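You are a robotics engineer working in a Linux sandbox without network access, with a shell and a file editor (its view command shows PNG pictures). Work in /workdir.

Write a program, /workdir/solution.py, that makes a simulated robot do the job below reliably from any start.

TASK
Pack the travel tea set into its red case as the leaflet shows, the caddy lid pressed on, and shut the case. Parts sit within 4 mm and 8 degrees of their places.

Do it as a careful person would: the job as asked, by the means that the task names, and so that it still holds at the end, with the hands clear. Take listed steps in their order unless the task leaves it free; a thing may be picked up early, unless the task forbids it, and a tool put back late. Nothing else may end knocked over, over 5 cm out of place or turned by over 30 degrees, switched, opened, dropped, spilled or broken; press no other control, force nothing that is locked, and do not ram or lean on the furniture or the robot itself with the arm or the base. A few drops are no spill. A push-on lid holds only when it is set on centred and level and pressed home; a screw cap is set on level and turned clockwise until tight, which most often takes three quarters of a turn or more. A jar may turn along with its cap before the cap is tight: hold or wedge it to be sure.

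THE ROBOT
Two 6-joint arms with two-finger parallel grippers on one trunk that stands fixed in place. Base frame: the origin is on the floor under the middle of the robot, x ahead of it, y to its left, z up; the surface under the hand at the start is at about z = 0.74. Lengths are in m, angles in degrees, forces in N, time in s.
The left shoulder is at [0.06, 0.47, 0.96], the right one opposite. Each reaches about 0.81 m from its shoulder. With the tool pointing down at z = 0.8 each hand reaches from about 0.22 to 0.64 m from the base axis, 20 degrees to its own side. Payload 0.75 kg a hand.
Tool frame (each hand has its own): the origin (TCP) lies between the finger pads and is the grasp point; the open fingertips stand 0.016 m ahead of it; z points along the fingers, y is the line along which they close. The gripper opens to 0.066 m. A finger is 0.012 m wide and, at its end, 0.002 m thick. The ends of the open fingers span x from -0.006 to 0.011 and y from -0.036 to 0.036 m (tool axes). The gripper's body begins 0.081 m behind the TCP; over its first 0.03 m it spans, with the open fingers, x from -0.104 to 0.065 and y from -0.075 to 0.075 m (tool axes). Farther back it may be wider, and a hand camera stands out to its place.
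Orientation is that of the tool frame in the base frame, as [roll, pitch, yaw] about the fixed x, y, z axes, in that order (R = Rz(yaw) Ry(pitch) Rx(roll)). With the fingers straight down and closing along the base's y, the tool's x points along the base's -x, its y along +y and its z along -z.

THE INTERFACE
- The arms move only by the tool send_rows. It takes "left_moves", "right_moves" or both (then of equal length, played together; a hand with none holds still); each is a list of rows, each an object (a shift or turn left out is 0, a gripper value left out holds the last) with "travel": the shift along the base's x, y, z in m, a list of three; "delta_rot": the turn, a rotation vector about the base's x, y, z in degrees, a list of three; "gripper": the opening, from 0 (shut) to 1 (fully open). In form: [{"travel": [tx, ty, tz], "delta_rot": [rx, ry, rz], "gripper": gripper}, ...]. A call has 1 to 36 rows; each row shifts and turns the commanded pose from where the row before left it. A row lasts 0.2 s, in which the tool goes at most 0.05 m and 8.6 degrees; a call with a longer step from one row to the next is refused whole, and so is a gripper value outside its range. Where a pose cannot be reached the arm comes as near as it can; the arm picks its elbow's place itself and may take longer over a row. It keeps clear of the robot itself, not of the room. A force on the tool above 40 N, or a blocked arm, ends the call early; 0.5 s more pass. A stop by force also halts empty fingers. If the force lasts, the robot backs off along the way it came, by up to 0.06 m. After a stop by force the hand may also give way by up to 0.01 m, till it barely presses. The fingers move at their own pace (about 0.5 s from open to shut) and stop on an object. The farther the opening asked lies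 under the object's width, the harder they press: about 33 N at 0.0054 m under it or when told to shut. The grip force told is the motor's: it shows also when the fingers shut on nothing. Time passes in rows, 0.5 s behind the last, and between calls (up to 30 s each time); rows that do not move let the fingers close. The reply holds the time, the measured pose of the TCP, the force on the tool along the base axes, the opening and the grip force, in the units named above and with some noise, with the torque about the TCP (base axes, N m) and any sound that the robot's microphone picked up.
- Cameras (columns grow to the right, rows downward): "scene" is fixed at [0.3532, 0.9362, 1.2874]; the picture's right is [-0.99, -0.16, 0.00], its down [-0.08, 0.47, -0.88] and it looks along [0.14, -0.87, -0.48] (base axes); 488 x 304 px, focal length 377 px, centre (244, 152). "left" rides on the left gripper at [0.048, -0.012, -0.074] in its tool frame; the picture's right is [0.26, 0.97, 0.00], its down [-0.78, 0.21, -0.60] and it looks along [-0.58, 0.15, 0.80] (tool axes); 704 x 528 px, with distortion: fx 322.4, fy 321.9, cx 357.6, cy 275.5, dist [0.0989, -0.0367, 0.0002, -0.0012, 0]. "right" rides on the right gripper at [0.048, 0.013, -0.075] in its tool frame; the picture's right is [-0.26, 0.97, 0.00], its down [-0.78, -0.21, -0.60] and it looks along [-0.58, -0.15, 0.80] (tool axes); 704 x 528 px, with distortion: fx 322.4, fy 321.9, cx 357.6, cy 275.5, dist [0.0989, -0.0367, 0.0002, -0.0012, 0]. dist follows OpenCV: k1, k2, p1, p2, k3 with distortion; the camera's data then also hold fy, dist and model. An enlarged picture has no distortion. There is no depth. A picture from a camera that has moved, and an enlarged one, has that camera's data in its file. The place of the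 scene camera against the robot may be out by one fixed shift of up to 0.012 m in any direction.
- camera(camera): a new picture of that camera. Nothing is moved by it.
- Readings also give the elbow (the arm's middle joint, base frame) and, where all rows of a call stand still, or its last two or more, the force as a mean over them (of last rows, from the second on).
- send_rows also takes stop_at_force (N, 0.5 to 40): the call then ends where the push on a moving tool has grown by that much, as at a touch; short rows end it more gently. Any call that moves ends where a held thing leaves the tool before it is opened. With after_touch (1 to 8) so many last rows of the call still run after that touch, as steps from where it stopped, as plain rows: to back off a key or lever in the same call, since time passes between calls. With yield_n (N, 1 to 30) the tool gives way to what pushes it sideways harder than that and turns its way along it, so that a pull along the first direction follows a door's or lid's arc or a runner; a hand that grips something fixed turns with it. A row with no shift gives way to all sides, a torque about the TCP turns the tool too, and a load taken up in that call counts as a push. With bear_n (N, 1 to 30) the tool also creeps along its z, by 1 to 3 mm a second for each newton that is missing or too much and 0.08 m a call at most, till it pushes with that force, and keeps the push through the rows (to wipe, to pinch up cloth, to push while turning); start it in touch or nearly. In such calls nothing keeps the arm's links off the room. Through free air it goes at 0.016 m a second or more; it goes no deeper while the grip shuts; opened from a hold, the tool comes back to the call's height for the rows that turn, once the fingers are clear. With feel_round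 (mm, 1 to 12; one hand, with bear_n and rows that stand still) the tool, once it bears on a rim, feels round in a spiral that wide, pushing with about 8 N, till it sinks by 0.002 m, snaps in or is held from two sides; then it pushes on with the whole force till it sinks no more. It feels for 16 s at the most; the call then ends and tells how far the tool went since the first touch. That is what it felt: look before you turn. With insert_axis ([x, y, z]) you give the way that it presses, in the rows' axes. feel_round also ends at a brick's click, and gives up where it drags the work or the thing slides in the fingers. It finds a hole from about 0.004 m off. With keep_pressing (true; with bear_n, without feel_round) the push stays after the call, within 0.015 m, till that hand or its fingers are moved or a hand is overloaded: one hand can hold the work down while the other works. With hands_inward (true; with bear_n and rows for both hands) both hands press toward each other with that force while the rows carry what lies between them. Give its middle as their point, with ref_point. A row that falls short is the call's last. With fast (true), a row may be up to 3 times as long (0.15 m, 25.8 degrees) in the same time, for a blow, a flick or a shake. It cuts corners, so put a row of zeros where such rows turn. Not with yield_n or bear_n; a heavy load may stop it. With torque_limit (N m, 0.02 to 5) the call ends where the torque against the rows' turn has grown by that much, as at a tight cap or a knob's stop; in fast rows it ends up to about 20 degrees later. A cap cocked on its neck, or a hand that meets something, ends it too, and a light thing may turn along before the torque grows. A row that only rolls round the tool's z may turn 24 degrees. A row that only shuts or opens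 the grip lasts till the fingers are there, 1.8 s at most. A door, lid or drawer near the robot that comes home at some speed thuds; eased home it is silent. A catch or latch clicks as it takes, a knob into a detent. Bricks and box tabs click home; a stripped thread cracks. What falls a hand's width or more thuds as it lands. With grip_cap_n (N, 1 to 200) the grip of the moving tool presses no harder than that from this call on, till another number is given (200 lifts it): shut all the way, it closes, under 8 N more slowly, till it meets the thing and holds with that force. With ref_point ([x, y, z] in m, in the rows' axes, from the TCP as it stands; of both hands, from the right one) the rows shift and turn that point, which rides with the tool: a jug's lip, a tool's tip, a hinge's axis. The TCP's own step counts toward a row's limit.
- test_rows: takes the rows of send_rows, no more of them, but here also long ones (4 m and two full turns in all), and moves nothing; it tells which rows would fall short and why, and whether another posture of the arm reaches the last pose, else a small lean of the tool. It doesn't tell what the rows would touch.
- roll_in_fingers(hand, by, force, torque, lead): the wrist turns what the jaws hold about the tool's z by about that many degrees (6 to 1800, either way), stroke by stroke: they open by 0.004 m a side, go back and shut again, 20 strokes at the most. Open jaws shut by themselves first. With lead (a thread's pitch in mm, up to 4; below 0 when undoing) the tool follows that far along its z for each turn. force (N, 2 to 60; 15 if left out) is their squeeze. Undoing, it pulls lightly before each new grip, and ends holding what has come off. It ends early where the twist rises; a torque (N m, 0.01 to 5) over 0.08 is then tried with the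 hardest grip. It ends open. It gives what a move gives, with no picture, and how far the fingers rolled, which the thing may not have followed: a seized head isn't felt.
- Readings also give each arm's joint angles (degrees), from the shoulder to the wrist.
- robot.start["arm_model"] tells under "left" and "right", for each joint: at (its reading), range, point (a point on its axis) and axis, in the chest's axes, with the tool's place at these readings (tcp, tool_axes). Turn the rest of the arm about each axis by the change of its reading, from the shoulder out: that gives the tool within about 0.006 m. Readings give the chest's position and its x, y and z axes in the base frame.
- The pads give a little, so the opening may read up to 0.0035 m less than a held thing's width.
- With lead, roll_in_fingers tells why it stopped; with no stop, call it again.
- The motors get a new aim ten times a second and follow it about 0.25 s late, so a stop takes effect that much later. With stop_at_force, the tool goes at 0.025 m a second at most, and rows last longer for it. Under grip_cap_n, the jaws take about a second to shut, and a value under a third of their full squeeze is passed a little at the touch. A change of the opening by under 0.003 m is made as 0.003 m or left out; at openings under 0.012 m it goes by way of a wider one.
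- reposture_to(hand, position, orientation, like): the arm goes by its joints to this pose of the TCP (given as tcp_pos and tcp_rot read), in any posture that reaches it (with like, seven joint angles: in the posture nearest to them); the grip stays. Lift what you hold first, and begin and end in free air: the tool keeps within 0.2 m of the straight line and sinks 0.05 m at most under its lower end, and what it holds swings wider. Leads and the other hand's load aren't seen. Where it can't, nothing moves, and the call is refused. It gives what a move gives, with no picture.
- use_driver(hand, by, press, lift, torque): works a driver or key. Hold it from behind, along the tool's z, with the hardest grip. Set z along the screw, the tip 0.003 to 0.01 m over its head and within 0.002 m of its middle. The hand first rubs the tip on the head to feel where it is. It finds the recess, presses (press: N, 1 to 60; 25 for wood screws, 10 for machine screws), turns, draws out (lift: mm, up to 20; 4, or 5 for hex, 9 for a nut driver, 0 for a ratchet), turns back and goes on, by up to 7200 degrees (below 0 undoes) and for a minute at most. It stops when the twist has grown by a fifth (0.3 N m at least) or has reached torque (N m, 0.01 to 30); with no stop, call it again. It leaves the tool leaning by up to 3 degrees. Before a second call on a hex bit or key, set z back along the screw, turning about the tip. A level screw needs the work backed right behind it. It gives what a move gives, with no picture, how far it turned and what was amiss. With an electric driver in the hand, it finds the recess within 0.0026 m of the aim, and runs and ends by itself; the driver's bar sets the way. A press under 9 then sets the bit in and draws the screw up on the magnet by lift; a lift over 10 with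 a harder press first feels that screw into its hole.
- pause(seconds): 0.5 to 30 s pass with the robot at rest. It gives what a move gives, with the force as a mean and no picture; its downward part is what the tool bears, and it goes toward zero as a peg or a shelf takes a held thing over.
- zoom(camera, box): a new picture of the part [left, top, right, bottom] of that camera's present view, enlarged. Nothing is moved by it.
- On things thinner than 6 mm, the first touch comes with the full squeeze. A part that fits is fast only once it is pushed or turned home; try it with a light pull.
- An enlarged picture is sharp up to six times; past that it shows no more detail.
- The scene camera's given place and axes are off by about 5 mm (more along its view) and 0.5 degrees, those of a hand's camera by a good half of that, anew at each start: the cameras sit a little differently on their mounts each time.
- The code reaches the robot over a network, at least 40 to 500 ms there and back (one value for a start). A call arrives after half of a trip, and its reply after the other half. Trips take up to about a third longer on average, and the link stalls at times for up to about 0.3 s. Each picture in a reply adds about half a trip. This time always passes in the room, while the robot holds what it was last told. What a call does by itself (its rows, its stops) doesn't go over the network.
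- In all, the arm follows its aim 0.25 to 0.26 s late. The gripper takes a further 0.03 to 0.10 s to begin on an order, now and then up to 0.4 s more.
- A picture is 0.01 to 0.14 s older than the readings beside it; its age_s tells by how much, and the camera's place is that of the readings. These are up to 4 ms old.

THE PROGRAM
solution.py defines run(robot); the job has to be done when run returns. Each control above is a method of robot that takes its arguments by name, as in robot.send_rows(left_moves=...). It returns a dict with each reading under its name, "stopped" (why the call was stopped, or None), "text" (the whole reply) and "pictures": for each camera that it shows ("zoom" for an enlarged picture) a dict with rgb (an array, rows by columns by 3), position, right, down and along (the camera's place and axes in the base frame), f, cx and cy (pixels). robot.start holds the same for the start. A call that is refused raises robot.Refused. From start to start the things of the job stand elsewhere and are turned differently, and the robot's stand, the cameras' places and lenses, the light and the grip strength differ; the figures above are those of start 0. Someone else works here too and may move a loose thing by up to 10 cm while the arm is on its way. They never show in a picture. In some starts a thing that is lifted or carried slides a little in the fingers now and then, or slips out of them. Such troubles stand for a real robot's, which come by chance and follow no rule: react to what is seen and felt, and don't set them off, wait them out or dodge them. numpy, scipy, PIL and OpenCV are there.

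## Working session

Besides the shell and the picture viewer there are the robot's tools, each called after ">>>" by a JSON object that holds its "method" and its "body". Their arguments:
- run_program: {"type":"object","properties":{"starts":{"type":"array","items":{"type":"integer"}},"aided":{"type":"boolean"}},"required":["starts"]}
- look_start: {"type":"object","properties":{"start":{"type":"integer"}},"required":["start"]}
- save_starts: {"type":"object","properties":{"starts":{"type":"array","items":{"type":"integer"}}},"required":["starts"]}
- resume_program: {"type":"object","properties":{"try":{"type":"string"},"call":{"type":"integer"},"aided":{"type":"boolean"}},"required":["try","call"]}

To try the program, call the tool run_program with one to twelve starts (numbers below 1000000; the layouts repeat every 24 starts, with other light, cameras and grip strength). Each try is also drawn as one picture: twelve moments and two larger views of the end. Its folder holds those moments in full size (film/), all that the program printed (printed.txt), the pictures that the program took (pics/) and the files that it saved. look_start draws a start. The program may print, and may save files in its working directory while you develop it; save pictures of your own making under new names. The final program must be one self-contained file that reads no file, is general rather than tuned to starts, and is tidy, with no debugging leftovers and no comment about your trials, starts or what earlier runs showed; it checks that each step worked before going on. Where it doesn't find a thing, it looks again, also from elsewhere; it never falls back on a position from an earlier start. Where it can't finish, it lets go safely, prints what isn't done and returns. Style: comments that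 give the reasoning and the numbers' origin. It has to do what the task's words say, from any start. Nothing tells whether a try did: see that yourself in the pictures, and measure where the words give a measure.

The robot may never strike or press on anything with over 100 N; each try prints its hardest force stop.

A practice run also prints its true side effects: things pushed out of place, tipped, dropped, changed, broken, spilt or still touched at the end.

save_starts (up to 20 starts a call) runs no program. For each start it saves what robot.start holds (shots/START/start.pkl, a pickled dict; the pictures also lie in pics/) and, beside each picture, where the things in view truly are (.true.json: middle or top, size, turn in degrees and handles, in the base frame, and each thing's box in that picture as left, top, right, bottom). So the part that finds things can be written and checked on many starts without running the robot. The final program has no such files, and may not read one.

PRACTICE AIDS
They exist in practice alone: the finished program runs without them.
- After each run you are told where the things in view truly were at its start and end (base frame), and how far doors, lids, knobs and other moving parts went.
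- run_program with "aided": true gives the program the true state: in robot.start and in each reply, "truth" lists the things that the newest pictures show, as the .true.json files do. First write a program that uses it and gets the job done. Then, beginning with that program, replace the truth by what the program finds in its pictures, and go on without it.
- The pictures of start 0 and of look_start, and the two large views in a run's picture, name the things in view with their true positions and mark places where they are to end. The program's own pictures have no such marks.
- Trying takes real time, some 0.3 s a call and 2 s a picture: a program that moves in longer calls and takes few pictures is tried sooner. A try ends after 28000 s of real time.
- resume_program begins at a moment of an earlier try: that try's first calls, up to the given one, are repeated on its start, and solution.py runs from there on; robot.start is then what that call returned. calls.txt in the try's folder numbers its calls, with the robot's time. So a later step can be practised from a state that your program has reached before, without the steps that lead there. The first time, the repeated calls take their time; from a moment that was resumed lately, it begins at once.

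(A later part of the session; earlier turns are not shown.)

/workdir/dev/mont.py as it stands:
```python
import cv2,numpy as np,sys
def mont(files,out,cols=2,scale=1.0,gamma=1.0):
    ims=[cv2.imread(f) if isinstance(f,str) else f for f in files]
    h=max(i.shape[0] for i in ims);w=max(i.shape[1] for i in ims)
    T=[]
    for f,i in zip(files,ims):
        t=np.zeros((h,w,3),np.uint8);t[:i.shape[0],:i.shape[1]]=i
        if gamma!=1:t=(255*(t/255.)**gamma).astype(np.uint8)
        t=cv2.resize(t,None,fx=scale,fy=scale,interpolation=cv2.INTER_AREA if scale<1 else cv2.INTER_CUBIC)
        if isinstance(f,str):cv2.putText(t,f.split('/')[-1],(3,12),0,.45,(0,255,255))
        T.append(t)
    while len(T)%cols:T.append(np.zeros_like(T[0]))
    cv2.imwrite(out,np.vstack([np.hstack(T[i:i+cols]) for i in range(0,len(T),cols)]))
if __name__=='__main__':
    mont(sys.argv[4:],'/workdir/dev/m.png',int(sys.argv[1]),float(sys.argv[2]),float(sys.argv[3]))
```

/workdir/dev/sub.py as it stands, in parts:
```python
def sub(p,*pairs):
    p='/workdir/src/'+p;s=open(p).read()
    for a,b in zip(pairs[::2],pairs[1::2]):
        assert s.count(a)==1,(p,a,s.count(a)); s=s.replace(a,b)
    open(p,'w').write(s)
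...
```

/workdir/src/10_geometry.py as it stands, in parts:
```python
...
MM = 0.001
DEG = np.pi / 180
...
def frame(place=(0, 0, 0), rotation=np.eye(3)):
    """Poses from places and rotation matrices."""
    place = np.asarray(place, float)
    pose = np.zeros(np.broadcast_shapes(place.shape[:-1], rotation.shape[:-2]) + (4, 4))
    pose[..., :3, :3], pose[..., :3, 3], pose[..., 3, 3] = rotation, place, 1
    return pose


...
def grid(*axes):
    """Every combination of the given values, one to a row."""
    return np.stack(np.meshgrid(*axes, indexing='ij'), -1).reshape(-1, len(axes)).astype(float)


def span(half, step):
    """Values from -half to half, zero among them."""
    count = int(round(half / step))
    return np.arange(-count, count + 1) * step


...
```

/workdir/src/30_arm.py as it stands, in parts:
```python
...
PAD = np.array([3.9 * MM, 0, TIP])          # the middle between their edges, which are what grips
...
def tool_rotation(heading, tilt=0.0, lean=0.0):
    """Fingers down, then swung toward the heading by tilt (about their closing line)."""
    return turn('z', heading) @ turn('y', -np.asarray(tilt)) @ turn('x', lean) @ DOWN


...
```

```bash
cd /workdir && cat src/70_planning.py src/80_packing.py; cat dev/devhead.py dev/build.py dev/x6.py dev/x11.py dev/t47.py dev/t48.py
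```

```text
# ---------------------------------------------------------------- choosing grips

HOVER = 22 * MM                             # how far above a thing the hand stops to look


@functools.cache
def grips_for(part):
    """Tool poses, in the part's frame, in which it can be held, and how awkward each is."""
    tilts = span(45, 5) * DEG
    if part.is_bar:
        # Leaning fingers take a bar across its diagonal, of whose height 11 mm can be used.
        leans = span(1, 0.25) * np.arctan(11 * MM / part.width)
        ways = grid(np.arange(0, part.period - DEG, np.pi), tilts, leans, span(0.4, 0.4) * part.radius)
    elif part.spout is not None:
        ways = grid(np.r_[span(60, 7.5) - 90, span(60, 7.5) + 90] * DEG, tilts, (0,), (0,))
    else:
        ways = grid((0,), tilts, (0,), (0,))
    heading, tilt, lean, along = ways.T
    # On a bar's flat side the lower end of a tilted fingertip counts, not its middle.
    places = np.c_[part.balance + along, 0 * along, part.grip_z + part.is_bar * 4 * MM * np.abs(np.sin(tilt))]
    grips = frame(places, tool_rotation(heading, tilt, lean)) @ frame(-PAD)
    # With a little tilt the camera sees both the foot of the part and what is under it.
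    # A thin knob, though, would swing into line with the fingers.
    best_tilt = 10 * DEG if part.is_bar or part.width > 0.02 else 0
    awkward = ((tilt - best_tilt) / (30 * DEG)) ** 2 + np.abs(lean) * part.width / (4 * MM) + np.abs(along) / 0.03
    if part.spout is not None:              # the fingers have to pass it on their way down
        fingers = np.concatenate([finger_corners(part.width, side, np.arange(0, 50, 4)) for side in (-1, 1)])
        passing = carry(grips, fingers)[:, None] + grid((0,), (0,), np.arange(0, 0.03, 0.005))[:, None]
        clear = part.solids(np.eye(4))[-1].distance(passing).min((1, 2)) > 4 * MM
        grips, awkward = grips[clear], awkward[clear]
    return grips, awkward


def opening_for(part):
    return min(part.width + 13 * MM, FULL_OPEN)


def clear_of(part, tools):
    """From a grip, the tool pose with the fingertips just above the part."""
    return shifted(tools, (part.height - part.grip_z + 9 * MM) * UP)


def backed_off(part, tools):
    """From a grip, the tool pose from which to look at the part: back along the camera's line of sight."""
    return clear_of(part, tools) @ frame(HOVER * np.array([0.44, 0, -0.9]))


class Planner(Scene):
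    """Chooses which hand takes a part and how, and where to set it down for another grip."""

    def cramp(self, arm, stations, solids, opening, spare=1.0):
        """How cramped the arm is over some stations (stations x choices x pose); infinite if it can't be there.

        A plan is made with something to spare, as the move itself will come out a little different.
        """
        leeway = arm.leeway(stations).min(0)
        cramp = np.full(len(leeway), np.inf)
        near = leeway > (4 * spare - 3) * DEG
        if near.any():
            room = np.min([arm.clearance(tools[near], solids, opening) for tools in stations], 0)
            twist = np.abs(arm.joints_for(stations[0][near])[:, 5])
            cramp[near] = np.where(room < spare * 3 * MM, np.inf, 3 * np.maximum(1 - room / (12 * MM), 0) ** 2
                                   + 2 * np.maximum(1 - leeway[near] / (15 * DEG), 0) ** 2 + 0.15 * twist)
        return cramp

    def strain(self, arm, part, pose, grips, spare=1.0):
        """For each grip, how cramped it is with the part at that pose.

        The part may be turned in any way that leaves it looking the same; the best turns are returned too.
        """
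        turns = upright((0, 0, 0), np.arange(0, 359 * DEG, part.period or 10 * DEG))
        tools = (pose @ turns @ grips[:, None]).reshape(-1, 4, 4)
        stations = np.array([tools, shifted(tools, (part.depth + HOVER) * UP), backed_off(part, tools)])
        solids = self.solids(without=[part] + self.supports(part, pose))
        strain = self.cramp(arm, stations, solids, opening_for(part), spare).reshape(len(grips), -1)
        return strain.min(1), turns[strain.argmin(1)]

    def supports(self, part, pose):
        """What a part at that pose stands in or on."""
        if norm((pose - part.seat(self.case))[:2, 3]) > 0.02:
            return []
        return ['tray'] if part.below is None else [part.below] + self.supports(part.below, pose)

    def grips_at(self, part, pose, is_seat=False):
        """For each arm and each of the part's grips, what it costs at that pose."""
        grips, awkward = grips_for(part)
        usable = np.abs(grips[:, 2, 1]) < (0.01 if is_seat else 1)      # a leaning finger would meet the foam
        costs = np.full((2, len(grips)), np.inf)
        costs[:, usable] = [self.strain(arm, part, pose, grips[usable])[0] for arm in self.arms]
        return costs + awkward

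    def seating(self, part):
        return self.grips_at(part, part.seat(self.case), is_seat=True)

    def stopover(self, part, arm, grips, costs, onward):
        """The best free place on the table for a part that is brought in one of these grips.

        onward tells what each arm and grip cost for the step after.
        Returns the whole cost, the grip's number and the part's pose there.
        """
        choices = [np.argsort(row)[:min(np.isfinite(row).sum(), 25 if part.period else 3)] for row in onward]
        takers = [k for k, choice in enumerate(choices) if len(choice)]
        best = (np.inf, 0, None)
        if not takers:
            return best
        all_grips = grips_for(part)[0]
        places = grid(np.arange(0.22, 0.7, 0.01), span(0.58, 0.01), (TABLE + 0.01,))
        room = np.min([solid.distance(places + rise * UP) for solid in self.solids(without=[part]) for rise in (0, 0.04)]
                      + [-self.table.distance(places) - 0.01], 0) - part.radius
        ranges = np.array([norm((places - who.shoulder)[:, :2]) for who in self.arms])
        # Beyond 0.56 m from a shoulder the hand has to tilt more and more.
        stretch = np.maximum(ranges - 0.56, 0) / 0.1
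        hassle = 2 * np.maximum(1 - room / 0.04, 0) + norm(places - part.pose[:3, 3]) + norm(
            places - part.seat(self.case)[:3, 3])
        promise = hassle + stretch[self.arms.index(arm)] ** 2 + stretch[takers].min(0) ** 2
        promise += self.random.uniform(0, 1.5, len(places)) + np.where(room > 12 * MM, 0, np.inf)
        for tried, k in enumerate(np.argsort(promise)[:min(np.isfinite(promise).sum(), 500)]):
            if tried > (150 if part.period else 40) and np.isfinite(best[0]):
                break
            pose = upright((*places[k, :2], TABLE), self.random.uniform(-np.pi, np.pi))
            there = costs + self.strain(arm, part, pose, grips)[0] + hassle[k]
            if there.min() + onward.min() < best[0]:
                away = min((onward[t, choices[t]] + self.strain(self.arms[t], part, pose, all_grips[choices[t]])[0]).min()
                           for t in takers)
                best = min(best, (there.min() + away, there.argmin(), pose), key=lambda plan: plan[0])
        return best

    def plan(self, part, keep_off=None):
        """The arm and the grip with which to take a part, and a stopover's pose if it needs one.

        With keep_off, the part is only to be set aside, out of the way of these solids.
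        """
        grips, awkward = grips_for(part)
        taking = self.grips_at(part, part.pose)
        onward = np.array([awkward, awkward]) if keep_off else self.seating(part)
        direct = taking + onward - awkward + (np.inf if keep_off else 0)
        plans = [(costs.min(), arm, costs.argmin(), None) for arm, costs in zip(self.arms, direct)]
        for arm, costs in zip(self.arms, taking):
            if costs.min() + 2 < direct.min():          # a second grip counts as 2
                some = np.argsort(costs)[:min(np.isfinite(costs).sum(), 40 if part.period else 12)]
                with self.supposing(more=keep_off or ()):
                    cost, k, pose = self.stopover(part, arm, grips[some], costs[some], onward)
                plans.append((cost + 2, arm, some[k], pose))
        cost, arm, k, stopover = min(plans, key=lambda plan: plan[0])
        if not np.isfinite(cost):
            raise Trouble(f'neither hand can move the {part.name} from where it is')
        note('plan', part.name, arm.side, cost=cost, direct=direct.min(), grip=Rotation.from_matrix(grips[k][:3, :3] @ DOWN).as_euler('ZYX', degrees=True) * [1, -1, 1], via=None if stopover is None else stopover[:2, 3])  #DEV
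        return arm, self.strain(arm, part, part.pose, grips[k:k + 1])[1][0] @ grips[k], stopover

    # -- the case's lid

    def handle_grips(self, angle, ways):
        """Tool poses round the handle's bar. A way is the dip about the bar, the tilt along it, and the roll."""
        dip, tilt, roll = ways.T
        rotations = turn('x', -dip - np.pi / 2) @ turn('y', tilt) @ turn('z', roll)
        return lid_pose(self.case, angle) @ frame(HANDLE, rotations) @ frame((-PAD[0], 0, -4 * MM))

    def plan_lid(self, count=18):
        """The cost of shutting the lid by its handle, the arm, and the lid's angles with the hand's way at each.

        The round bar turns freely in the fingers, so the hand may take another slant at each angle.
        """
        ways = grid(span(80, 5), span(40, 10), (0, 180)) * DEG
        angles = np.linspace(self.lid_angle, 0, count)
        change = np.sum(((ways[:, None] - ways) * [1, 2, 100]) ** 2, -1) / max(angles[0] - angles[1], DEG) ** 2
        plans = []
        for arm in self.arms:
            total, before = np.zeros(len(ways)), []
            for angle in angles:
                tools = self.handle_grips(angle, ways)
                stations = [tools] + [tools @ frame((0, 0, -0.03))] * int(angle in angles[[0, -1]])
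                with self.supposing(lid_angle=angle, gone=self.parts):
                    cramp = self.cramp(arm, np.array(stations), self.solids(['handle', 'lost']), 16 * MM)
                before.append(np.argmin(total + 0.2 * change, 1))
                total = np.min(total + 0.2 * change, 1) + cramp
            chosen = [total.argmin()]
            for earlier in before[:0:-1]:
                chosen.insert(0, earlier[chosen[0]])
            plans.append((total.min() / count, arm, np.c_[angles, ways[chosen]]))
        return min(plans, key=lambda plan: plan[0])

    # -- where the case has to stand

    def is_workable(self):
        """Whether the hands can get at each loose part, at its seat and at the lid."""
        by_distance = sorted(self.loose_parts(), key=lambda part: norm((part.pose - lid_pose(self.case, 0))[:3, 3]))
        return (all(self.grips_at(part, part.pose).min() < 8 for part in by_distance)
                and all(self.seating(part).min() < 4 for part in self.parts if not part.packed)
                and self.plan_lid(6)[0] < 3)

    def slide_to(self, goal, swing):
        """Poses of the case as it is slid to the goal: straight there, then turned by swing on the spot."""
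        middle = frame((0, 46 * MM, 0))     # of what the tray and the open lid cover together
        start, end = self.case @ middle, goal @ middle
        there = frame(end[:3, 3], start[:3, :3])
        turns = upright((0, 0, 0), np.linspace(0, swing, int(abs(swing) / (4 * DEG)) + 2)[1:])
        return np.r_[straight(start, there, 12 * MM), there @ turns] @ inverse(middle)

    def obstacles(self, path):
        """The parts that the case would come near on that path, or None if it meets anything else."""
        def gaps(points):
            local = carry(inverse(np.r_[[self.case], path]), points)
            return np.min([solid.distance(local).min(1) for solid in case_solids(np.eye(4), self.lid_angle)], 0)

        corners = carry(path, np.concatenate([solid.corners() for solid in case_solids(np.eye(4), self.lid_angle)]))
        if (min(solid.distance(corners).min() for solid in self.body + self.fixtures + walls_round(self.table)) < 0.015
                or self.table.distance(path[:, :3, 3]).max() > -0.09):
            return None
        near = [(part, gaps(part.corners(part.pose))) for part in self.loose_parts()]
        return [part for part, gap in near if gap.min() < min(25 * MM, max(gap[0] - 2 * MM, 12 * MM))]

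    def plan_case(self):
        """The easiest slide after which the case faces the robot and all can be reached.

        Returns its goal and swing, and the parts that have to be set aside first.
        """
        options = []
        for x, y, yaw in grid(np.arange(0.4, 0.49, 0.02), np.arange(-0.24, 0.01, 0.02), np.array([-100, -90, -80]) * DEG):
            goal, short = upright((x, y, self.case[2, 3]), yaw), wrap(yaw - yaw_of(self.case))
            if self.table.distance(case_solids(goal)[0].corners()).max() > -0.01:
                continue
            for swing in [short] + [short - np.sign(short) * 2 * np.pi] * int(abs(short) > 2):
                path = self.slide_to(goal, swing)
                parts = self.obstacles(path)
                if parts is not None:       # setting a part aside is as much work as 20 steps of the slide
                    options.append((len(path) + 20 * len(parts), goal, swing, parts))
        movable = functools.cache(lambda part: self.grips_at(part, part.pose).min() < 8)
        for _, goal, swing, parts in sorted(options, key=lambda option: option[0]):
            if all(map(movable, parts)):
                with self.supposing(case=goal, gone=parts):
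                    if self.is_workable():
                        note('case to', goal[:2, 3], yaw_of(goal) / DEG, swing / DEG, *[part.name for part in parts])  #DEV
                        return goal, swing, parts
        raise Trouble('there is no place for the case at which all can be reached')

    def plan_stroke(self, path):
        """The arm and the grip that take the case furthest along a path, its width, and how many steps that is."""
        # The foam can be pinched between two holes, or with the wall: x, y, heading, width.
        pinches = np.array([(x, -100.8, 0, 24.5) for x in (-108, -36, 36, 108)]
                           + [(x, -64.5, 90, 24) for x in (-145, -72, 0, 72, 145)]
                           + [(-142, 57.7, 90, 32), (-51.6, 57.7, 90, 36), (40, 57.7, 90, 37), (134, 57.7, 90, 48)])
        number, flip, tilt = grid(range(len(pinches)), (0, 180), span(40, 10)).T
        x, y, heading, width = pinches[number.astype(int)].T
        grips = frame(np.c_[x, y, 0 * x - 9] * MM, tool_rotation((heading + flip) * DEG, tilt * DEG)) @ frame(-PAD)
        plans = []
        for arm in self.arms:
            cramps = []
            for case in [self.case, *path]:
                with self.supposing(case=case):
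                    stations = np.array([case @ grips, shifted(case @ grips, 0.04 * UP)])
                    cramps.append(self.cramp(arm, stations, self.solids(['tray']), 0.045))
            worst = np.maximum.accumulate(cramps)
            steps = np.sum(worst < 2.5, 0) - 1
< truncated lines 256-300 >
...      arm.hold = inverse(view.tool) @ part.pose

    def see_case(self, view):
        """Finds the foam as this camera sees it from here; what is packed goes along with it."""
        level = upright(self.case[:3, 3], yaw_of(self.case))
        fit = Fit([self.hide(view, FOAM_OUTLINE, level, ['tray'])], FOAM_OUTLINE, level,
                  [3 * MM, 3 * MM, 0.5 * MM, 0.1 * DEG, 0.1 * DEG, DEG], (12, 8, 5, 3, 2), signed=True)
        shown('case', view, FOAM_OUTLINE, fit, as_six(inverse(level) @ fit.pose))  #DEV
        if fit.seen < 20:
            return
        if fit.share < 0.4:
            raise Trouble('the case is not where it was')
        for part in self.parts:
            if part.packed:
                part.pose = fit.pose @ inverse(self.case) @ part.pose
        self.case = fit.pose

    def see_standing(self, view, part):
        """Finds a part on the table, near where it was."""
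        fit = fit_standing([self.hide(view, part.outline, part.pose, [part])], part, part.pose, 12 * DEG)
        shown(part.name, view, part.edges(), fit, as_six(inverse(part.pose) @ fit.pose))  #DEV
        if fit.share < 0.4 or fit.hits < 20:
            raise Trouble(f'the {part.name} is not where it was')
        part.pose = fit.pose

    def see_seated(self, view, part, spread):
        """Finds a part in or near its seat. Returns the fit."""
        outline = part.edges(sunk=True)
        self.hide(view, outline, part.pose, [part] + self.supports(part, part.pose))
        shifts = span(2 * spread, MM)
        guess = best_match([view], outline[::2], part.pose @ frame(grid(shifts, shifts, shifts)), 1.5)
        fit = Fit([view], outline, guess, [spread] * 3 + [spread / 0.06] * 3, (3, 2, 2))
        shown(part.name, view, outline, fit, as_six(inverse(part.seat(self.case)) @ fit.pose))  #DEV
        return fit

    # -- taking and leaving

    def take(self, arm, part, grip):
        self.travel(arm, backed_off(part, part.pose @ grip), opening_for(part))
        self.see_standing(View(arm), part)
        arm.settle(clear_of(part, part.pose @ grip), 3 * MM)
        arm.lower(PAD, carry(part.pose @ grip, PAD[None])[0], 7 * MM, 20 * MM)
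        arm.relax()
        self.see_standing(View(arm), part)
        arm.set_fingers(part.width - 10 * MM)           # far enough under its width for the full squeeze
        note('opening', arm.opening / MM, 'width', part.width / MM)  #DEV
        arm.held, arm.hold = part, inverse(arm.tool) @ part.pose
        arm.hold[1, 3] -= carry(arm.hold, np.array([(part.balance, 0, part.grip_z)]))[0, 1]    # the fingers centre it
        arm.settle(shifted(arm.tool, HOVER * UP), 6 * MM)
        self.see_held(View(arm))

    def carry_over(self, arm, pose, height):
        """Brings the held part above a pose. Returns the turn, if any, that it is best set down with."""
        strain, turns = self.strain(arm, arm.held, pose, inverse(arm.hold)[None])
        if not np.isfinite(strain[0]):
            raise Trouble(f'the {arm.held.name} cannot be set down as it is held')
        self.travel(arm, shifted(pose @ turns[0] @ inverse(arm.hold), height * UP))
        return turns[0]

    def let_go(self, arm):
        """Opens the fingers and lifts them off. Returns a view from there."""
        part = arm.held
        arm.relax()
        arm.set_fingers(opening_for(part))
        part.pose, arm.held = arm.tool @ arm.hold, None
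        gripping = arm.tool
        arm.settle(clear_of(part, gripping), 5 * MM)
        arm.glide(backed_off(part, gripping))
        return View(arm)

    def set_aside(self, arm, pose):
        part = arm.held
        pose = pose @ self.carry_over(arm, pose, HOVER)
        self.see_held(View(arm))
        arm.settle(shifted(pose @ inverse(arm.hold), HOVER / 2 * UP), 3 * MM)
        arm.lower(arm.hold[:3, 3], pose[:3, 3] + 2 * MM * UP, 5 * MM, 20 * MM)
        arm.lower(arm.hold[:3, 3], pose[:3, 3] - 3 * MM * UP, 1.5 * MM, 2 * MM)
        note('aside', ((arm.tool @ arm.hold)[:3, 3] - pose[:3, 3]) / MM)  #DEV
        view = self.let_go(arm)
        part.pose = upright((*part.pose[:2, 3], TABLE), yaw_of(part.pose))
        self.see_standing(view, part)

    def take_aim(self, arm):
        """One picture of the held part and its seat: most errors are the same for both, and drop out."""
        view, below = View(arm), arm.held.below
        self.see_held(view)
        self.see_case(view)
        if below is not None:
            fit = self.see_seated(view, below, 0.5 * MM)
            if fit.hits > 25 and fit.share > 0.5:
                below.pose = fit.pose

    def seat(self, arm):
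        part = arm.held
        spin = self.carry_over(arm, part.seat(self.case), part.depth + HOVER)

        def tool_at(height):
            return shifted(part.seat(self.case) @ spin @ inverse(arm.hold), height * UP)

        for _ in range(8):
            self.take_aim(arm)
            arm.settle(tool_at(part.depth + HOVER / 2), 3 * MM)
            foot, bottom = arm.hold[:3, 3], part.seat(self.case)[:3, 3]
            arm.lower(foot, bottom + (part.depth + 2.5 * MM) * UP, 3 * MM, 20 * MM)
            if arm.lower(foot, bottom + (part.depth - 3 * MM) * UP, 1.5 * MM, 5 * MM) < 1.2 * MM:
                break
            arm.settle(tool_at(part.depth + HOVER), 5 * MM)
        else:
            raise Trouble(f'the {part.name} does not go in')
        arm.lower(foot, bottom - MM * UP, 5 * MM, 3 * MM)
        view = self.let_go(arm)
        self.see_case(view)
        part.pose = part.seat(self.case) @ spin
        fit = self.see_seated(view, part, 2 * MM)
        part.pose, part.packed = fit.pose, True

    def pack(self, part):
        for _ in range(3):
            arm, grip, stopover = self.plan(part)
            self.take(arm, part, grip)
            if stopover is None:
                return self.seat(arm)
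            self.set_aside(arm, stopover)

# ---- DEV ----
import pickle, time
LOG=[];NOTES=[]
def fmt(v):
    if isinstance(v,(np.ndarray,list,tuple)) and len(v) and not isinstance(v[0],str): return np.array2string(np.asarray(v,float),precision=2,suppress_small=True,separator=',',max_line_width=300).replace(' ','')
    return f'{v:.2f}' if isinstance(v,(float,np.floating)) else str(v)
def note(*a,**k):
    s=f'[{len(LOG)}] '+' '.join(map(fmt,a))+' '+' '.join(f'{n}={fmt(v)}' for n,v in k.items());NOTES.append(s)
    if globals().get('ECHO'):_print(s)
_print=print
def print(*a,**k): note("PRINT",*a); _print(*a,**k)
class Recorder:
    def __init__(s,r): s._r=r;s.start=r.start;s.Refused=r.Refused
    def __getattr__(s,n):
        def call(**k):
            o=getattr(s._r,n)(**k);e=dict(o);e['pictures']={c:{a:b for a,b in p.items() if a!='rgb'} for c,p in o['pictures'].items()}
            LOG.append((n,k,e))
            if o['stopped']:note('STOPPED',o['stopped'])
            for line in o['text'].split('\n'):
                if 'sound' in line or 'heard' in line:note('SOUND',line)
            return o
        return call
def truth_of(name):
    for n,k,o in LOG[::-1]:
        if o['pictures']: return [t for t in o.get('truth',[]) if t['name'].endswith(name)]
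    return []
def dev_run(f,robot):
    t0=time.time();c0=time.process_time()
    try: f(Recorder(robot))
    finally:
        note('real',time.time()-t0,'cpu',time.process_time()-c0)
        st=dict(robot.start);st['pictures']={c:{a:b for a,b in p.items() if a!='rgb'} for c,p in st['pictures'].items()}
        pickle.dump((st,LOG,globals().get('KEEP')),open('log.pkl','wb'));open('notes.txt','w').write('\n'.join(NOTES)+'\n')
KEEP={'snap':{},'fits':[]};SC=[]
def state_of(sc):
    ix=lambda p:None if p is None else sc.parts.index(p)
    return pickle.loads(pickle.dumps(dict(case=sc.case,lid=sc.lid_angle,table=vars(sc.table),fixtures=[vars(f) for f in sc.fixtures],
      parts=[{k:v for k,v in vars(p).items() if k in('pose','packed','offset','name')} for p in sc.parts],
      arms=[{**{k:v for k,v in vars(a).items() if k not in('robot','lens')},'held':ix(a.held)} for a in sc.arms])))
def restore(sc,st):
    sc.case,sc.lid_angle=st['case'],st['lid'];sc.table=Solid(**st['table']);sc.fixtures=[Solid(**f) for f in st['fixtures']]
    for p,d in zip(sc.parts,st['parts']):p.pose,p.packed=d['pose'],d['packed']
    for a,d in zip(sc.arms,st['arms']):vars(a).update(d);a.held=None if d['held'] is None else sc.parts[d['held']]
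_si=Scene.__init__
def _sinit(s,robot): _si(s,robot);SC[:]=[s]
Scene.__init__=_sinit
_vi=View.__init__
def _vinit(s,arm):
    _vi(s,arm);s.call=len(LOG)-1
    if LOG:KEEP['snap'][s.call]=state_of(SC[0])
View.__init__=_vinit
def mark(label): KEEP['snap'][label]=state_of(SC[0]);KEEP.setdefault('marks',{})[label]=len(LOG);note('=====',label,'t',next((o['clock'] for n,k,o in LOG[::-1] if 'clock' in o),0))
def shown(label,view,outline,fit,six):
    KEEP['fits'].append((view.call,label,outline[:,0].astype('f4')[view.trace(outline,fit.pose)[2]],fit.pose,fit.hits,fit.share))
    note('  see',label,f'{fit.hits}/{fit.seen}',np.round(six/([MM]*3+[DEG]*3),1))
def resumed(cls,robot,folder,label):
    st,_,keep=pickle.load(open(f'/workdir/runs/{folder}/log.pkl','rb'))
    for p in st['pictures'].values():p['rgb']=np.zeros((528,704,3))
    now=robot.start;robot.start=robot._r.start=st;sc=cls(robot);restore(sc,keep['snap'][label])
    return sc
TRACE=[]
def trace():
    note('    low',len(TRACE),' '.join('%.1f,%.1f,%.1f'%tuple(-o/MM) for o in TRACE[-7:]));KEEP.setdefault('low',[]).append((len(LOG),np.array(TRACE)));TRACE.clear()
#!/usr/bin/env python3
# build.py [final | experiment-file]
import glob,sys
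src=''.join(open(f).read() for f in sorted(glob.glob('/workdir/src/[0-9]*.py')))
if sys.argv[1:]==['final']:
    src=''.join(l for l in src.splitlines(True) if '#DEV' not in l).rstrip()+'\n'
else:
    src+=open('/workdir/dev/devhead.py').read()
    open('/workdir/dev/lib.py','w').write(src)
    if sys.argv[1:]:src+=open(sys.argv[1]).read()
    src+='\n_run=run\ndef run(robot): dev_run(_run,robot)\n'
open('/workdir/solution.py','w').write(src);compile(src,'solution.py','exec');print(len(src.splitlines()),'lines')
def run(robot):
    sc=Packer(robot);sc.calibrate();mark('calibrated');sc.survey()
    cups=sc.parts[-4:]
    for c,p in zip(cups,sorted((c.pose for c in cups),key=lambda p:(inverse(sc.case)@p)[0,3])):c.pose=p
    for part in sc.parts[7:10]+sc.parts[5:7]+sc.parts[10:12]:
        mark(part.name)
        try:sc.pack(part)
        except Trouble as t:
            print(t);break
    mark('packed')
def handle_tools(case,angles,beta,gamma,flip):
    R=turn('x',-np.asarray(beta)-np.pi/2)@turn('y',gamma)@turn('z',flip)
    return lid_pose(case,angles)@frame(HANDLE,R)@frame((-PAD[0],0,-4*MM))
def run(robot):
    now=robot.start
    sc=resumed(Packer,robot,'019_start4','caddy')
    for a in sc.arms:a.read(now)
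    A=np.linspace(LID_OPEN,0,35);best=None
    for arm in sc.arms:
      for flip in (0,np.pi):
        for g,b0,b1 in grid(span(30,10),np.arange(-70,0,10),np.arange(20,61,10))*DEG:
            T=handle_tools(sc.case,A,np.linspace(b0,b1,35),g,flip);lw=arm.leeway(T).min()
            if lw>4*DEG:
                c=max(-b0,b1)+.3*abs(g)+.1*(b1-b0)+abs(b1-45*DEG)
                if best is None or c<best[0]:best=(c,arm,T,(flip,g,b0,b1),lw)
    c,arm,T,par,lw=best;note(arm.side,np.array(par)/DEG,lw/DEG)
    def look(l):
        View(arm);t=truth_of('case lid')+truth_of('tea case');note(l,[str((x.get('now'),x['centre'],x.get('yaw'),x.get('tilt'))) for x in t],arm.force,arm.opening/MM)
    sc.travel(arm,T[0]@frame((0,0,-.04)),24*MM);look('before')
    arm.settle(T[0],2*MM);look('at')
    arm.send([arm.aim]*6,0,grip_cap_n=8);look('grip')
    for a,b in((1,5),(5,10),(10,15),(15,20)):
        arm.follow(T[a:b],free=False,pace=.3);look(A[b-1]/DEG)
    arm.set_fingers(30*MM);robot.pause(seconds=2);look('open')
    arm.send([arm.aim]*6,0);look('grip')
    for a,b in((20,26),(26,31)):
        arm.follow(T[a:b],free=False,pace=.3);look(A[b-1]/DEG)
    arm.set_fingers(30*MM);robot.pause(seconds=2);look('open')
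    arm.send([arm.aim]*6,0);look('grip')
    for k in range(31,35):
        arm.follow(T[k],free=False,pace=.1);look(A[k]/DEG)
    for k in range(5):
        arm.nudge((0,0,-4*MM));look('press')
from replay import *
from mont import mont
import sys,warnings;warnings.simplefilter('ignore')
lib.ECHO=1
def draw(sc,path=()):
    im=np.full((330,560,3),255,np.uint8)
    def poly(s,c):
        p=s.corners();cv2.polylines(im,[cv2.convexHull(np.int32(np.c_[(0.65-p[:,1])*400,(0.95-p[:,0])*400]))],True,c,1)
    for c in path:
        for s in case_solids(c)[0:6:5]:poly(s,(200,220,255))
    for s in sc.solids()+[sc.table]:poly(s,(0,0,0))
    return im
ims=[]
def load(n):
    R=Replay(f'008_start{n}');a,b=R.keep['survey'];sc=R.scene;sc.__class__=Planner
    A=[R.view(i).mask(case_solids(sc.case)[1:]) for i in R.calls if a<=i<b]
    sc.table=search_table(A);T=R.truth(0,b)
    t=[t for t in T if t['name']=='leaflet'][0];sc.fixtures=[leaflet_solid(upright((*t['centre'][:2],TABLE),t['yaw']*DEG)@frame((0,-.0965,0)))]
    for k,q in sorted(true_poses(T),key=lambda kq:-kq[1][1,3]):
        next(p for p in sc.parts if p.kind==k and p.pose is None).pose=q
    return sc
for n in map(int,sys.argv[1:]):
    sc=load(n);t0=time.time();w=sc.is_workable();lib._print('==',n,w,round(time.time()-t0,1))
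    try:
        if not w:
            goal,swing,parts=sc.plan_case();lib._print('   t',round(time.time()-t0))
            path=sc.slide_to(goal,swing);ims.append(draw(sc,path))
            keep=[Solid.between(c,(-.18,-.135,-.03),(.18,.23,.03)) for c in path[::-3]]+case_solids(goal)
            for p in parts:p.pose=sc.plan(p,keep)[2]
            ims.append(draw(sc,path))
            while len(path):
                k=sc.plan_stroke(path)[3];sc.put_case(path[k-1]);path=path[k:]
            lib._print('   t',round(time.time()-t0),sc.is_workable())
        c,arm,W=sc.plan_lid();lib._print('lid',fmt(c),arm.side,fmt(W[::3,1]/DEG),fmt(W[::3,2]/DEG),fmt(W[-1]/DEG),round(time.time()-t0))
    except Trouble as e:lib._print(e);ims.append(draw(sc))
if ims:mont(ims,'m.png',2)
import sys;sys.argv=sys.argv[:1]
from t47 import *
sc=load(5)
lib._print([fmt(sc.grips_at(p,p.pose).min()) for p in sc.parts],[fmt(sc.seating(p).min()) for p in sc.parts],sc.plan_lid(6)[0])
sc=load(17)
pinches = np.array([(x, -100.8, 0, 24.5) for x in (-108, -36, 36, 108)]+ [(x, -64.5, 90, 24) for x in (-145, -72, 0, 72, 145)]+ [(-142, 57.7, 90, 32), (-51.6, 57.7, 90, 36), (40, 57.7, 90, 37), (134, 57.7, 90, 48),(-98,17,0,25),(84,21.3,0,21)])
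W=grid(range(len(pinches)), (0, 180), span(60, 5),span(15,15));number, flip, tilt,lean = W.T
x, y, heading, width = pinches[number.astype(int)].T
grips = frame(np.c_[x, y, 0 * x - 9] * MM, tool_rotation((heading + flip) * DEG, tilt * DEG,lean*DEG)) @ frame(-PAD)
for arm in sc.arms:
    c=sc.cramp(arm,np.array([sc.case @ grips, shifted(sc.case @ grips, 0.04 * UP)]), sc.solids(['tray']), 0.045)
    for k in np.argsort(c)[:8]:lib._print(arm.side,fmt(c[k]),W[k])
```

```bash
cd /workdir && tail -12 src/70_planning.py; head -48 src/80_packing.py; cat dev/replay.py dev/show.py dev/sub.py dev/t45.py; ls runs
```

```text
                    cramps.append(self.cramp(arm, stations, self.solids(['tray']), 0.045))
            worst = np.maximum.accumulate(cramps)
            steps = np.sum(worst < 2.5, 0) - 1
            # Far from the middle, the pinch has more twist to bear.
            costs = worst[steps, np.arange(len(grips))] + (tilt / 30) ** 2 + np.hypot(x, y - 30) / 50 - steps
            k = costs.argmin()
            plans.append((costs[k], arm, grips[k], width[k] * MM, steps[k]))
        _, arm, grip, width, steps = min(plans, key=lambda plan: plan[0])
        if steps < 1:
            raise Trouble('neither hand can slide the case')
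        note('stroke', arm.side, carry(grip, PAD[None])[0] / MM, tilt_of(grip @ frame((0, 0, 0), DOWN)) / DEG, steps, 'of', len(path))  #DEV
        return arm, grip, width, steps


# ---------------------------------------------------------------- packing

class Packer(Planner):
    """Moves the parts, looking before and after each step."""

    # -- seeing things again

    def hide(self, view, outline, pose, without):
        """Masks whatever stands between the camera and an outline."""
        points = carry(pose, outline[:, 0])
        return view.mask([solid for solid in self.solids(without) if solid.hides(view.eye[:3, 3], points).any()])

    def see_held(self, view):
        """Finds how the part lies in the fingers, where it may have slid or swung."""
        arm, part = view.arm, view.arm.held
        if arm.opening < part.width - 7 * MM:
            raise Trouble(f'the {part.name} is not in the fingers')
        pad = view.tool @ frame(PAD)
        in_pad = frame(-PAD) @ arm.hold
        outline = moved(part.edges(), in_pad)
        fits = []
        for reach in (1, 3):
            moves = small_move(grid(span(3 * reach, 1) * MM, (0,), span(4 * reach, 1) * MM,
                                    (0,), span(9 * reach, 1.5) * DEG, (0,)))
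            guess = best_match([view.mask([])], outline[::2], pad @ moves, 2)
            fits.append(Fit([view], outline, guess, [2 * MM] * 3 + [2 * DEG, 5 * DEG, 2 * DEG], (4, 3, 2, 2)))
            if fits[-1].share > 0.6:
                break
        fit = max(fits, key=lambda fit: fit.hits)
        shown('held', view, outline, fit, as_six(inverse(pad) @ fit.pose))  #DEV
        if fit.share < 0.35:
            raise Trouble(f'the {part.name} cannot be made out in the fingers')
        part.pose = fit.pose @ in_pad
        arm.hold = inverse(view.tool) @ part.pose

    def see_case(self, view):
        """Finds the foam as this camera sees it from here; what is packed goes along with it."""
        level = upright(self.case[:3, 3], yaw_of(self.case))
        fit = Fit([self.hide(view, FOAM_OUTLINE, level, ['tray'])], FOAM_OUTLINE, level,
                  [3 * MM, 3 * MM, 0.5 * MM, 0.1 * DEG, 0.1 * DEG, DEG], (12, 8, 5, 3, 2), signed=True)
        shown('case', view, FOAM_OUTLINE, fit, as_six(inverse(level) @ fit.pose))  #DEV
        if fit.seen < 20:
            return
        if fit.share < 0.4:
            raise Trouble('the case is not where it was')
        for part in self.parts:
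# offline replay of a run's pictures as View objects
import glob,pickle,cv2,numpy as np,re
import lib
from lib import *
class Fake:
    Refused=Exception
    def __init__(s,start): s.start=start;s.rgb=None
    def camera(s,camera): return {'pictures':{camera:dict(s.pic,rgb=s.rgb)}}
class Replay:
    def __init__(s,folder):
        s.folder=folder=folder if '/' in folder else '/workdir/runs/'+folder
        s.start,s.log,s.keep=pickle.load(open(folder+'/log.pkl','rb'))
        for c,p in s.start['pictures'].items(): p['rgb']=cv2.imread(f'{folder}/pics/000_{c}.png')[...,::-1].copy()
        s.robot=Fake(s.start);s.scene=Scene(s.robot)
        s.arm={a.side:a for a in s.scene.arms}
        files=sorted((f for f in glob.glob(folder+'/pics/*.png') if '/000_' not in f),key=lambda f:int(re.findall(r'/(\d+)_\w+\.png',f)[0]))
        calls=[i for i,(n,k,o) in enumerate(s.log) if n in('camera','zoom')]
        s.file=dict(zip(calls,files));s.calls=calls
        if s.keep and 'errors' in s.keep:
            for a,e in zip(s.scene.arms,s.keep['errors']):a.errors=np.r_[e,np.zeros(len(a.errors)-len(e))]
            s.scene.case=s.keep['case']
    def reading(s,i):
        for j in range(i,-1,-1):
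            if 'left_tcp_pos' in s.log[j][2]:return s.log[j][2]
        return s.start
    def view(s,i):
        arm=s.arm[s.log[i][1]['camera']];arm.read(s.reading(i))
        s.robot.rgb=cv2.imread(s.file[i])[...,::-1].copy()
        s.robot.pic=s.log[i][2]['pictures'][arm.side]
        v=View(arm);v.rgb=s.robot.rgb;v.call=i;v.opening=arm.opening;return v
    def truth(s,lo=0,hi=None):
        out=[]
        for n,k,o in s.log[lo:hi]:
            for t in o.get('truth',[]):
                if not any(u['name']==t['name'] and np.allclose(u['centre'],t['centre'],atol=.004) for u in out):out.append(t)
        return out
def bright(v,g=.6): return (255*(v.rgb[...,::-1]/255)**g).astype(np.uint8).copy()
NAMES={'tongs':'bamboo tongs','scoop':'bamboo scoop','teapot':'clay teapot','basket':'infuser basket','teapot lid':'teapot lid','jug':'porcelain jug','strainer':'brass strainer','caddy':'small tea caddy','stopper':'caddy stopper','caddy lid':'caddy lid','cup':'small tea cup'}
KIND={v:k for k,v in NAMES.items()}
def true_poses(T):
    return [(KIND[t['name']],upright((*t['centre'][:2],t['foot_top_z'][0]),t['yaw']*DEG)@frame((0,{'clay teapot':.007,'porcelain jug':.005}.get(t['name'],0),0))) for t in T if t['name'] in KIND]
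# show.py RUN cols scale call[:x0,y0,x1,y1] ...   overlays of the fits made in those pictures
from replay import *
from mont import mont
import sys
R=Replay(sys.argv[1]);ims=[];sc=float(sys.argv[3])
for a in sys.argv[4:]:
    a,*box=a.split(':');i=max(c for c in R.calls if c<int(a));im=cv2.imread(R.file[i]);im=(255*(im/255)**.6).astype(np.uint8)
    x0,y0,x1,y1=map(int,box[0].split(',')) if box else (0,0,704,528)
    im=cv2.resize(im[y0:y1,x0:x1],None,fx=sc,fy=sc,interpolation=cv2.INTER_CUBIC if sc>1 else cv2.INTER_AREA)
    restore(R.scene,R.keep['snap'][i]);v=R.view(i)
    for c,label,pts,pose,hits,share in R.keep['fits']:
        if c==i:
            for q in (v.pixels(carry(pose,pts))+.5-(x0,y0))*sc-.5:cv2.circle(im,tuple(np.int32(np.round(q))),1,(0,255,0) if label in('held','case') else (0,0,255),-1)
    cv2.putText(im,a,(3,14),0,.5,(0,255,255));ims.append(im)
mont(ims,'/workdir/dev/m.png',int(sys.argv[2]))
def sub(p,*pairs):
    p='/workdir/src/'+p;s=open(p).read()
    for a,b in zip(pairs[::2],pairs[1::2]):
        assert s.count(a)==1,(p,a,s.count(a)); s=s.replace(a,b)
    open(p,'w').write(s)
def cut(p,a,b,new):
    p='/workdir/src/'+p;s=open(p).read();i=s.index(a);j=s.index(b,i) if b else len(s)
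    open(p,'w').write(s[:i]+new+s[j:])
from replay import *
import collections
rng=np.random.default_rng(0);S=collections.defaultdict(list)
for run,skip in(('018_start7','scoop'),('018_start10','basket'),('019_start1','x'),('013_start4','x'),('017_start4','x')):
    R=Replay(run);sc=R.scene
    for c in R.calls:
        if c<76 or c not in R.keep['snap'] or (run=='019_start1' and c>290):continue
        try:restore(sc,R.keep['snap'][c])
        except Exception as e:continue
        v=R.view(c)
        for part in sc.parts:
            if part.pose is None or part.packed or part is v.arm.held or part.name==skip or part.pose[2,3]>.75:continue
            for kind in('T','F'):
                pose=part.pose
                if kind=='F':
                    a=rng.uniform(0,7);pose=shifted(pose,rng.uniform(.03,.1)*np.array([np.cos(a),np.sin(a),0]))
                    if min(s.distance(pose[:3,3]+.01*UP) for s in sc.solids([part]))<.03:continue
                ray=v.eye[:3,3]-pose[:3,3]-part.height*UP
                if norm(ray)>.3 or ray[2]<.4*norm(ray):continue
                Packer.hide(sc,v,part.outline,pose,[part])
                if v.trace(part.outline,pose)[2].mean()<.4:continue
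                f=fit_standing([v],part,pose,12*DEG)
                S[part.kind,kind].append((f.share,off_colour([v],part,f.pose)))
for k in sorted(S):
    a=np.array(S[k]);print(k,len(a),'share',fmt(np.percentile(a[:,0],[0,5,50,95,100])),'hue',fmt(np.percentile(a[:,1],[0,5,50,95,100])))
002_start1
004_start8
005_start0
006_start3
006_start4
007_start3
008_start0
008_start14
008_start15
008_start16
008_start17
008_start5
009_start0
009_start17
009_start5
010_start0
011_start0
011_start17
012_start0
013_start4
013_start9
014_start9
015_start9
016_start9
017_start1
017_start4
018_start10
018_start7
019_start1
019_start4
020_start1
021_start4
```

```bash
cd /workdir/dev && python3 - <<'E'
from sub import *
sub('70_planning.py',
"""        number, flip, tilt = grid(range(len(pinches)), (0, 180), span(40, 10)).T
        x, y, heading, width = pinches[number.astype(int)].T
        grips = frame(np.c_[x, y, 0 * x - 9] * MM, tool_rotation((heading + flip) * DEG, tilt * DEG)) @ frame(-PAD)
""","""        number, flip, tilt, lean = grid(range(len(pinches)), (0, 180), span(45, 15), span(15, 15)).T
        x, y, heading, width = pinches[number.astype(int)].T
        grips = frame(np.c_[x, y, 0 * x - 9] * MM,
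                      tool_rotation((heading + flip) * DEG, tilt * DEG, lean * DEG)) @ frame(-PAD)
""",
"""            costs = worst[steps, np.arange(len(grips))] + (tilt / 30) ** 2 + np.hypot(x, y - 30) / 50 - steps
""","""            costs = (worst[steps, np.arange(len(grips))] + (tilt / 30) ** 2 + np.abs(lean) / 3
                     + np.hypot(x, y - 30) / 50 - steps)
""",
"ways = grid(span(80, 5), span(40, 10), (0, 180)) * DEG","ways = grid(np.arange(-105, 81, 5), span(40, 10), (0, 180)) * DEG")
E
python3 build.py && time python3 t47.py 5 17
```

```text
1844 lines
== 5 False 4.6
[0] case to [0.48,-0.06] -80.00 5.75 cup 2 cup 3 
   t 11
[0] plan cup 2 left cost=2.48 direct=inf grip=[0.,10.,0.] via=[0.54,0.2]
[0] plan cup 3 right cost=6.39 direct=inf grip=[0.,40.,0.] via=[0.63,-0.31]
[0] stroke right [40.,57.7,-9.] 30.00 5 of 5 
   t 28 True
lid 0.49 right [-80.,-55.,-30.,-10.,10.,25.] [-10.,-10.,-10.,-10.,-10.,-10.] [0.,35.,-10.,0.] 34
== 17 False 2.4
[0] case to [0.46,-0.14] -90.00 170.28 teapot caddy cup 2 
   t 8
[0] plan teapot right cost=4.70 direct=inf grip=[-75.,45.,0.] via=[0.47,-0.52]
[0] plan caddy left cost=3.55 direct=inf grip=[0.,35.,0.] via=[0.55,0.18]
[0] plan cup 2 left cost=2.71 direct=inf grip=[0.,10.,0.] via=[0.57,0.31]
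[0] stroke right [-142.,57.7,-9.] 15.00 11 of 50 
[0] stroke left [108.,-100.8,-9.] 33.23 17 of 39 
[0] stroke right [40.,57.7,-9.] 0.00 22 of 22 
   t 38 True
lid 0.36 right [-60.,-45.,-30.,-5.,20.,45.] [0.,0.,0.,0.,0.,0.] [0.,55.,0.,0.] 43
real	1m19.456s
user	1m16.982s
sys	0m0.433s
```

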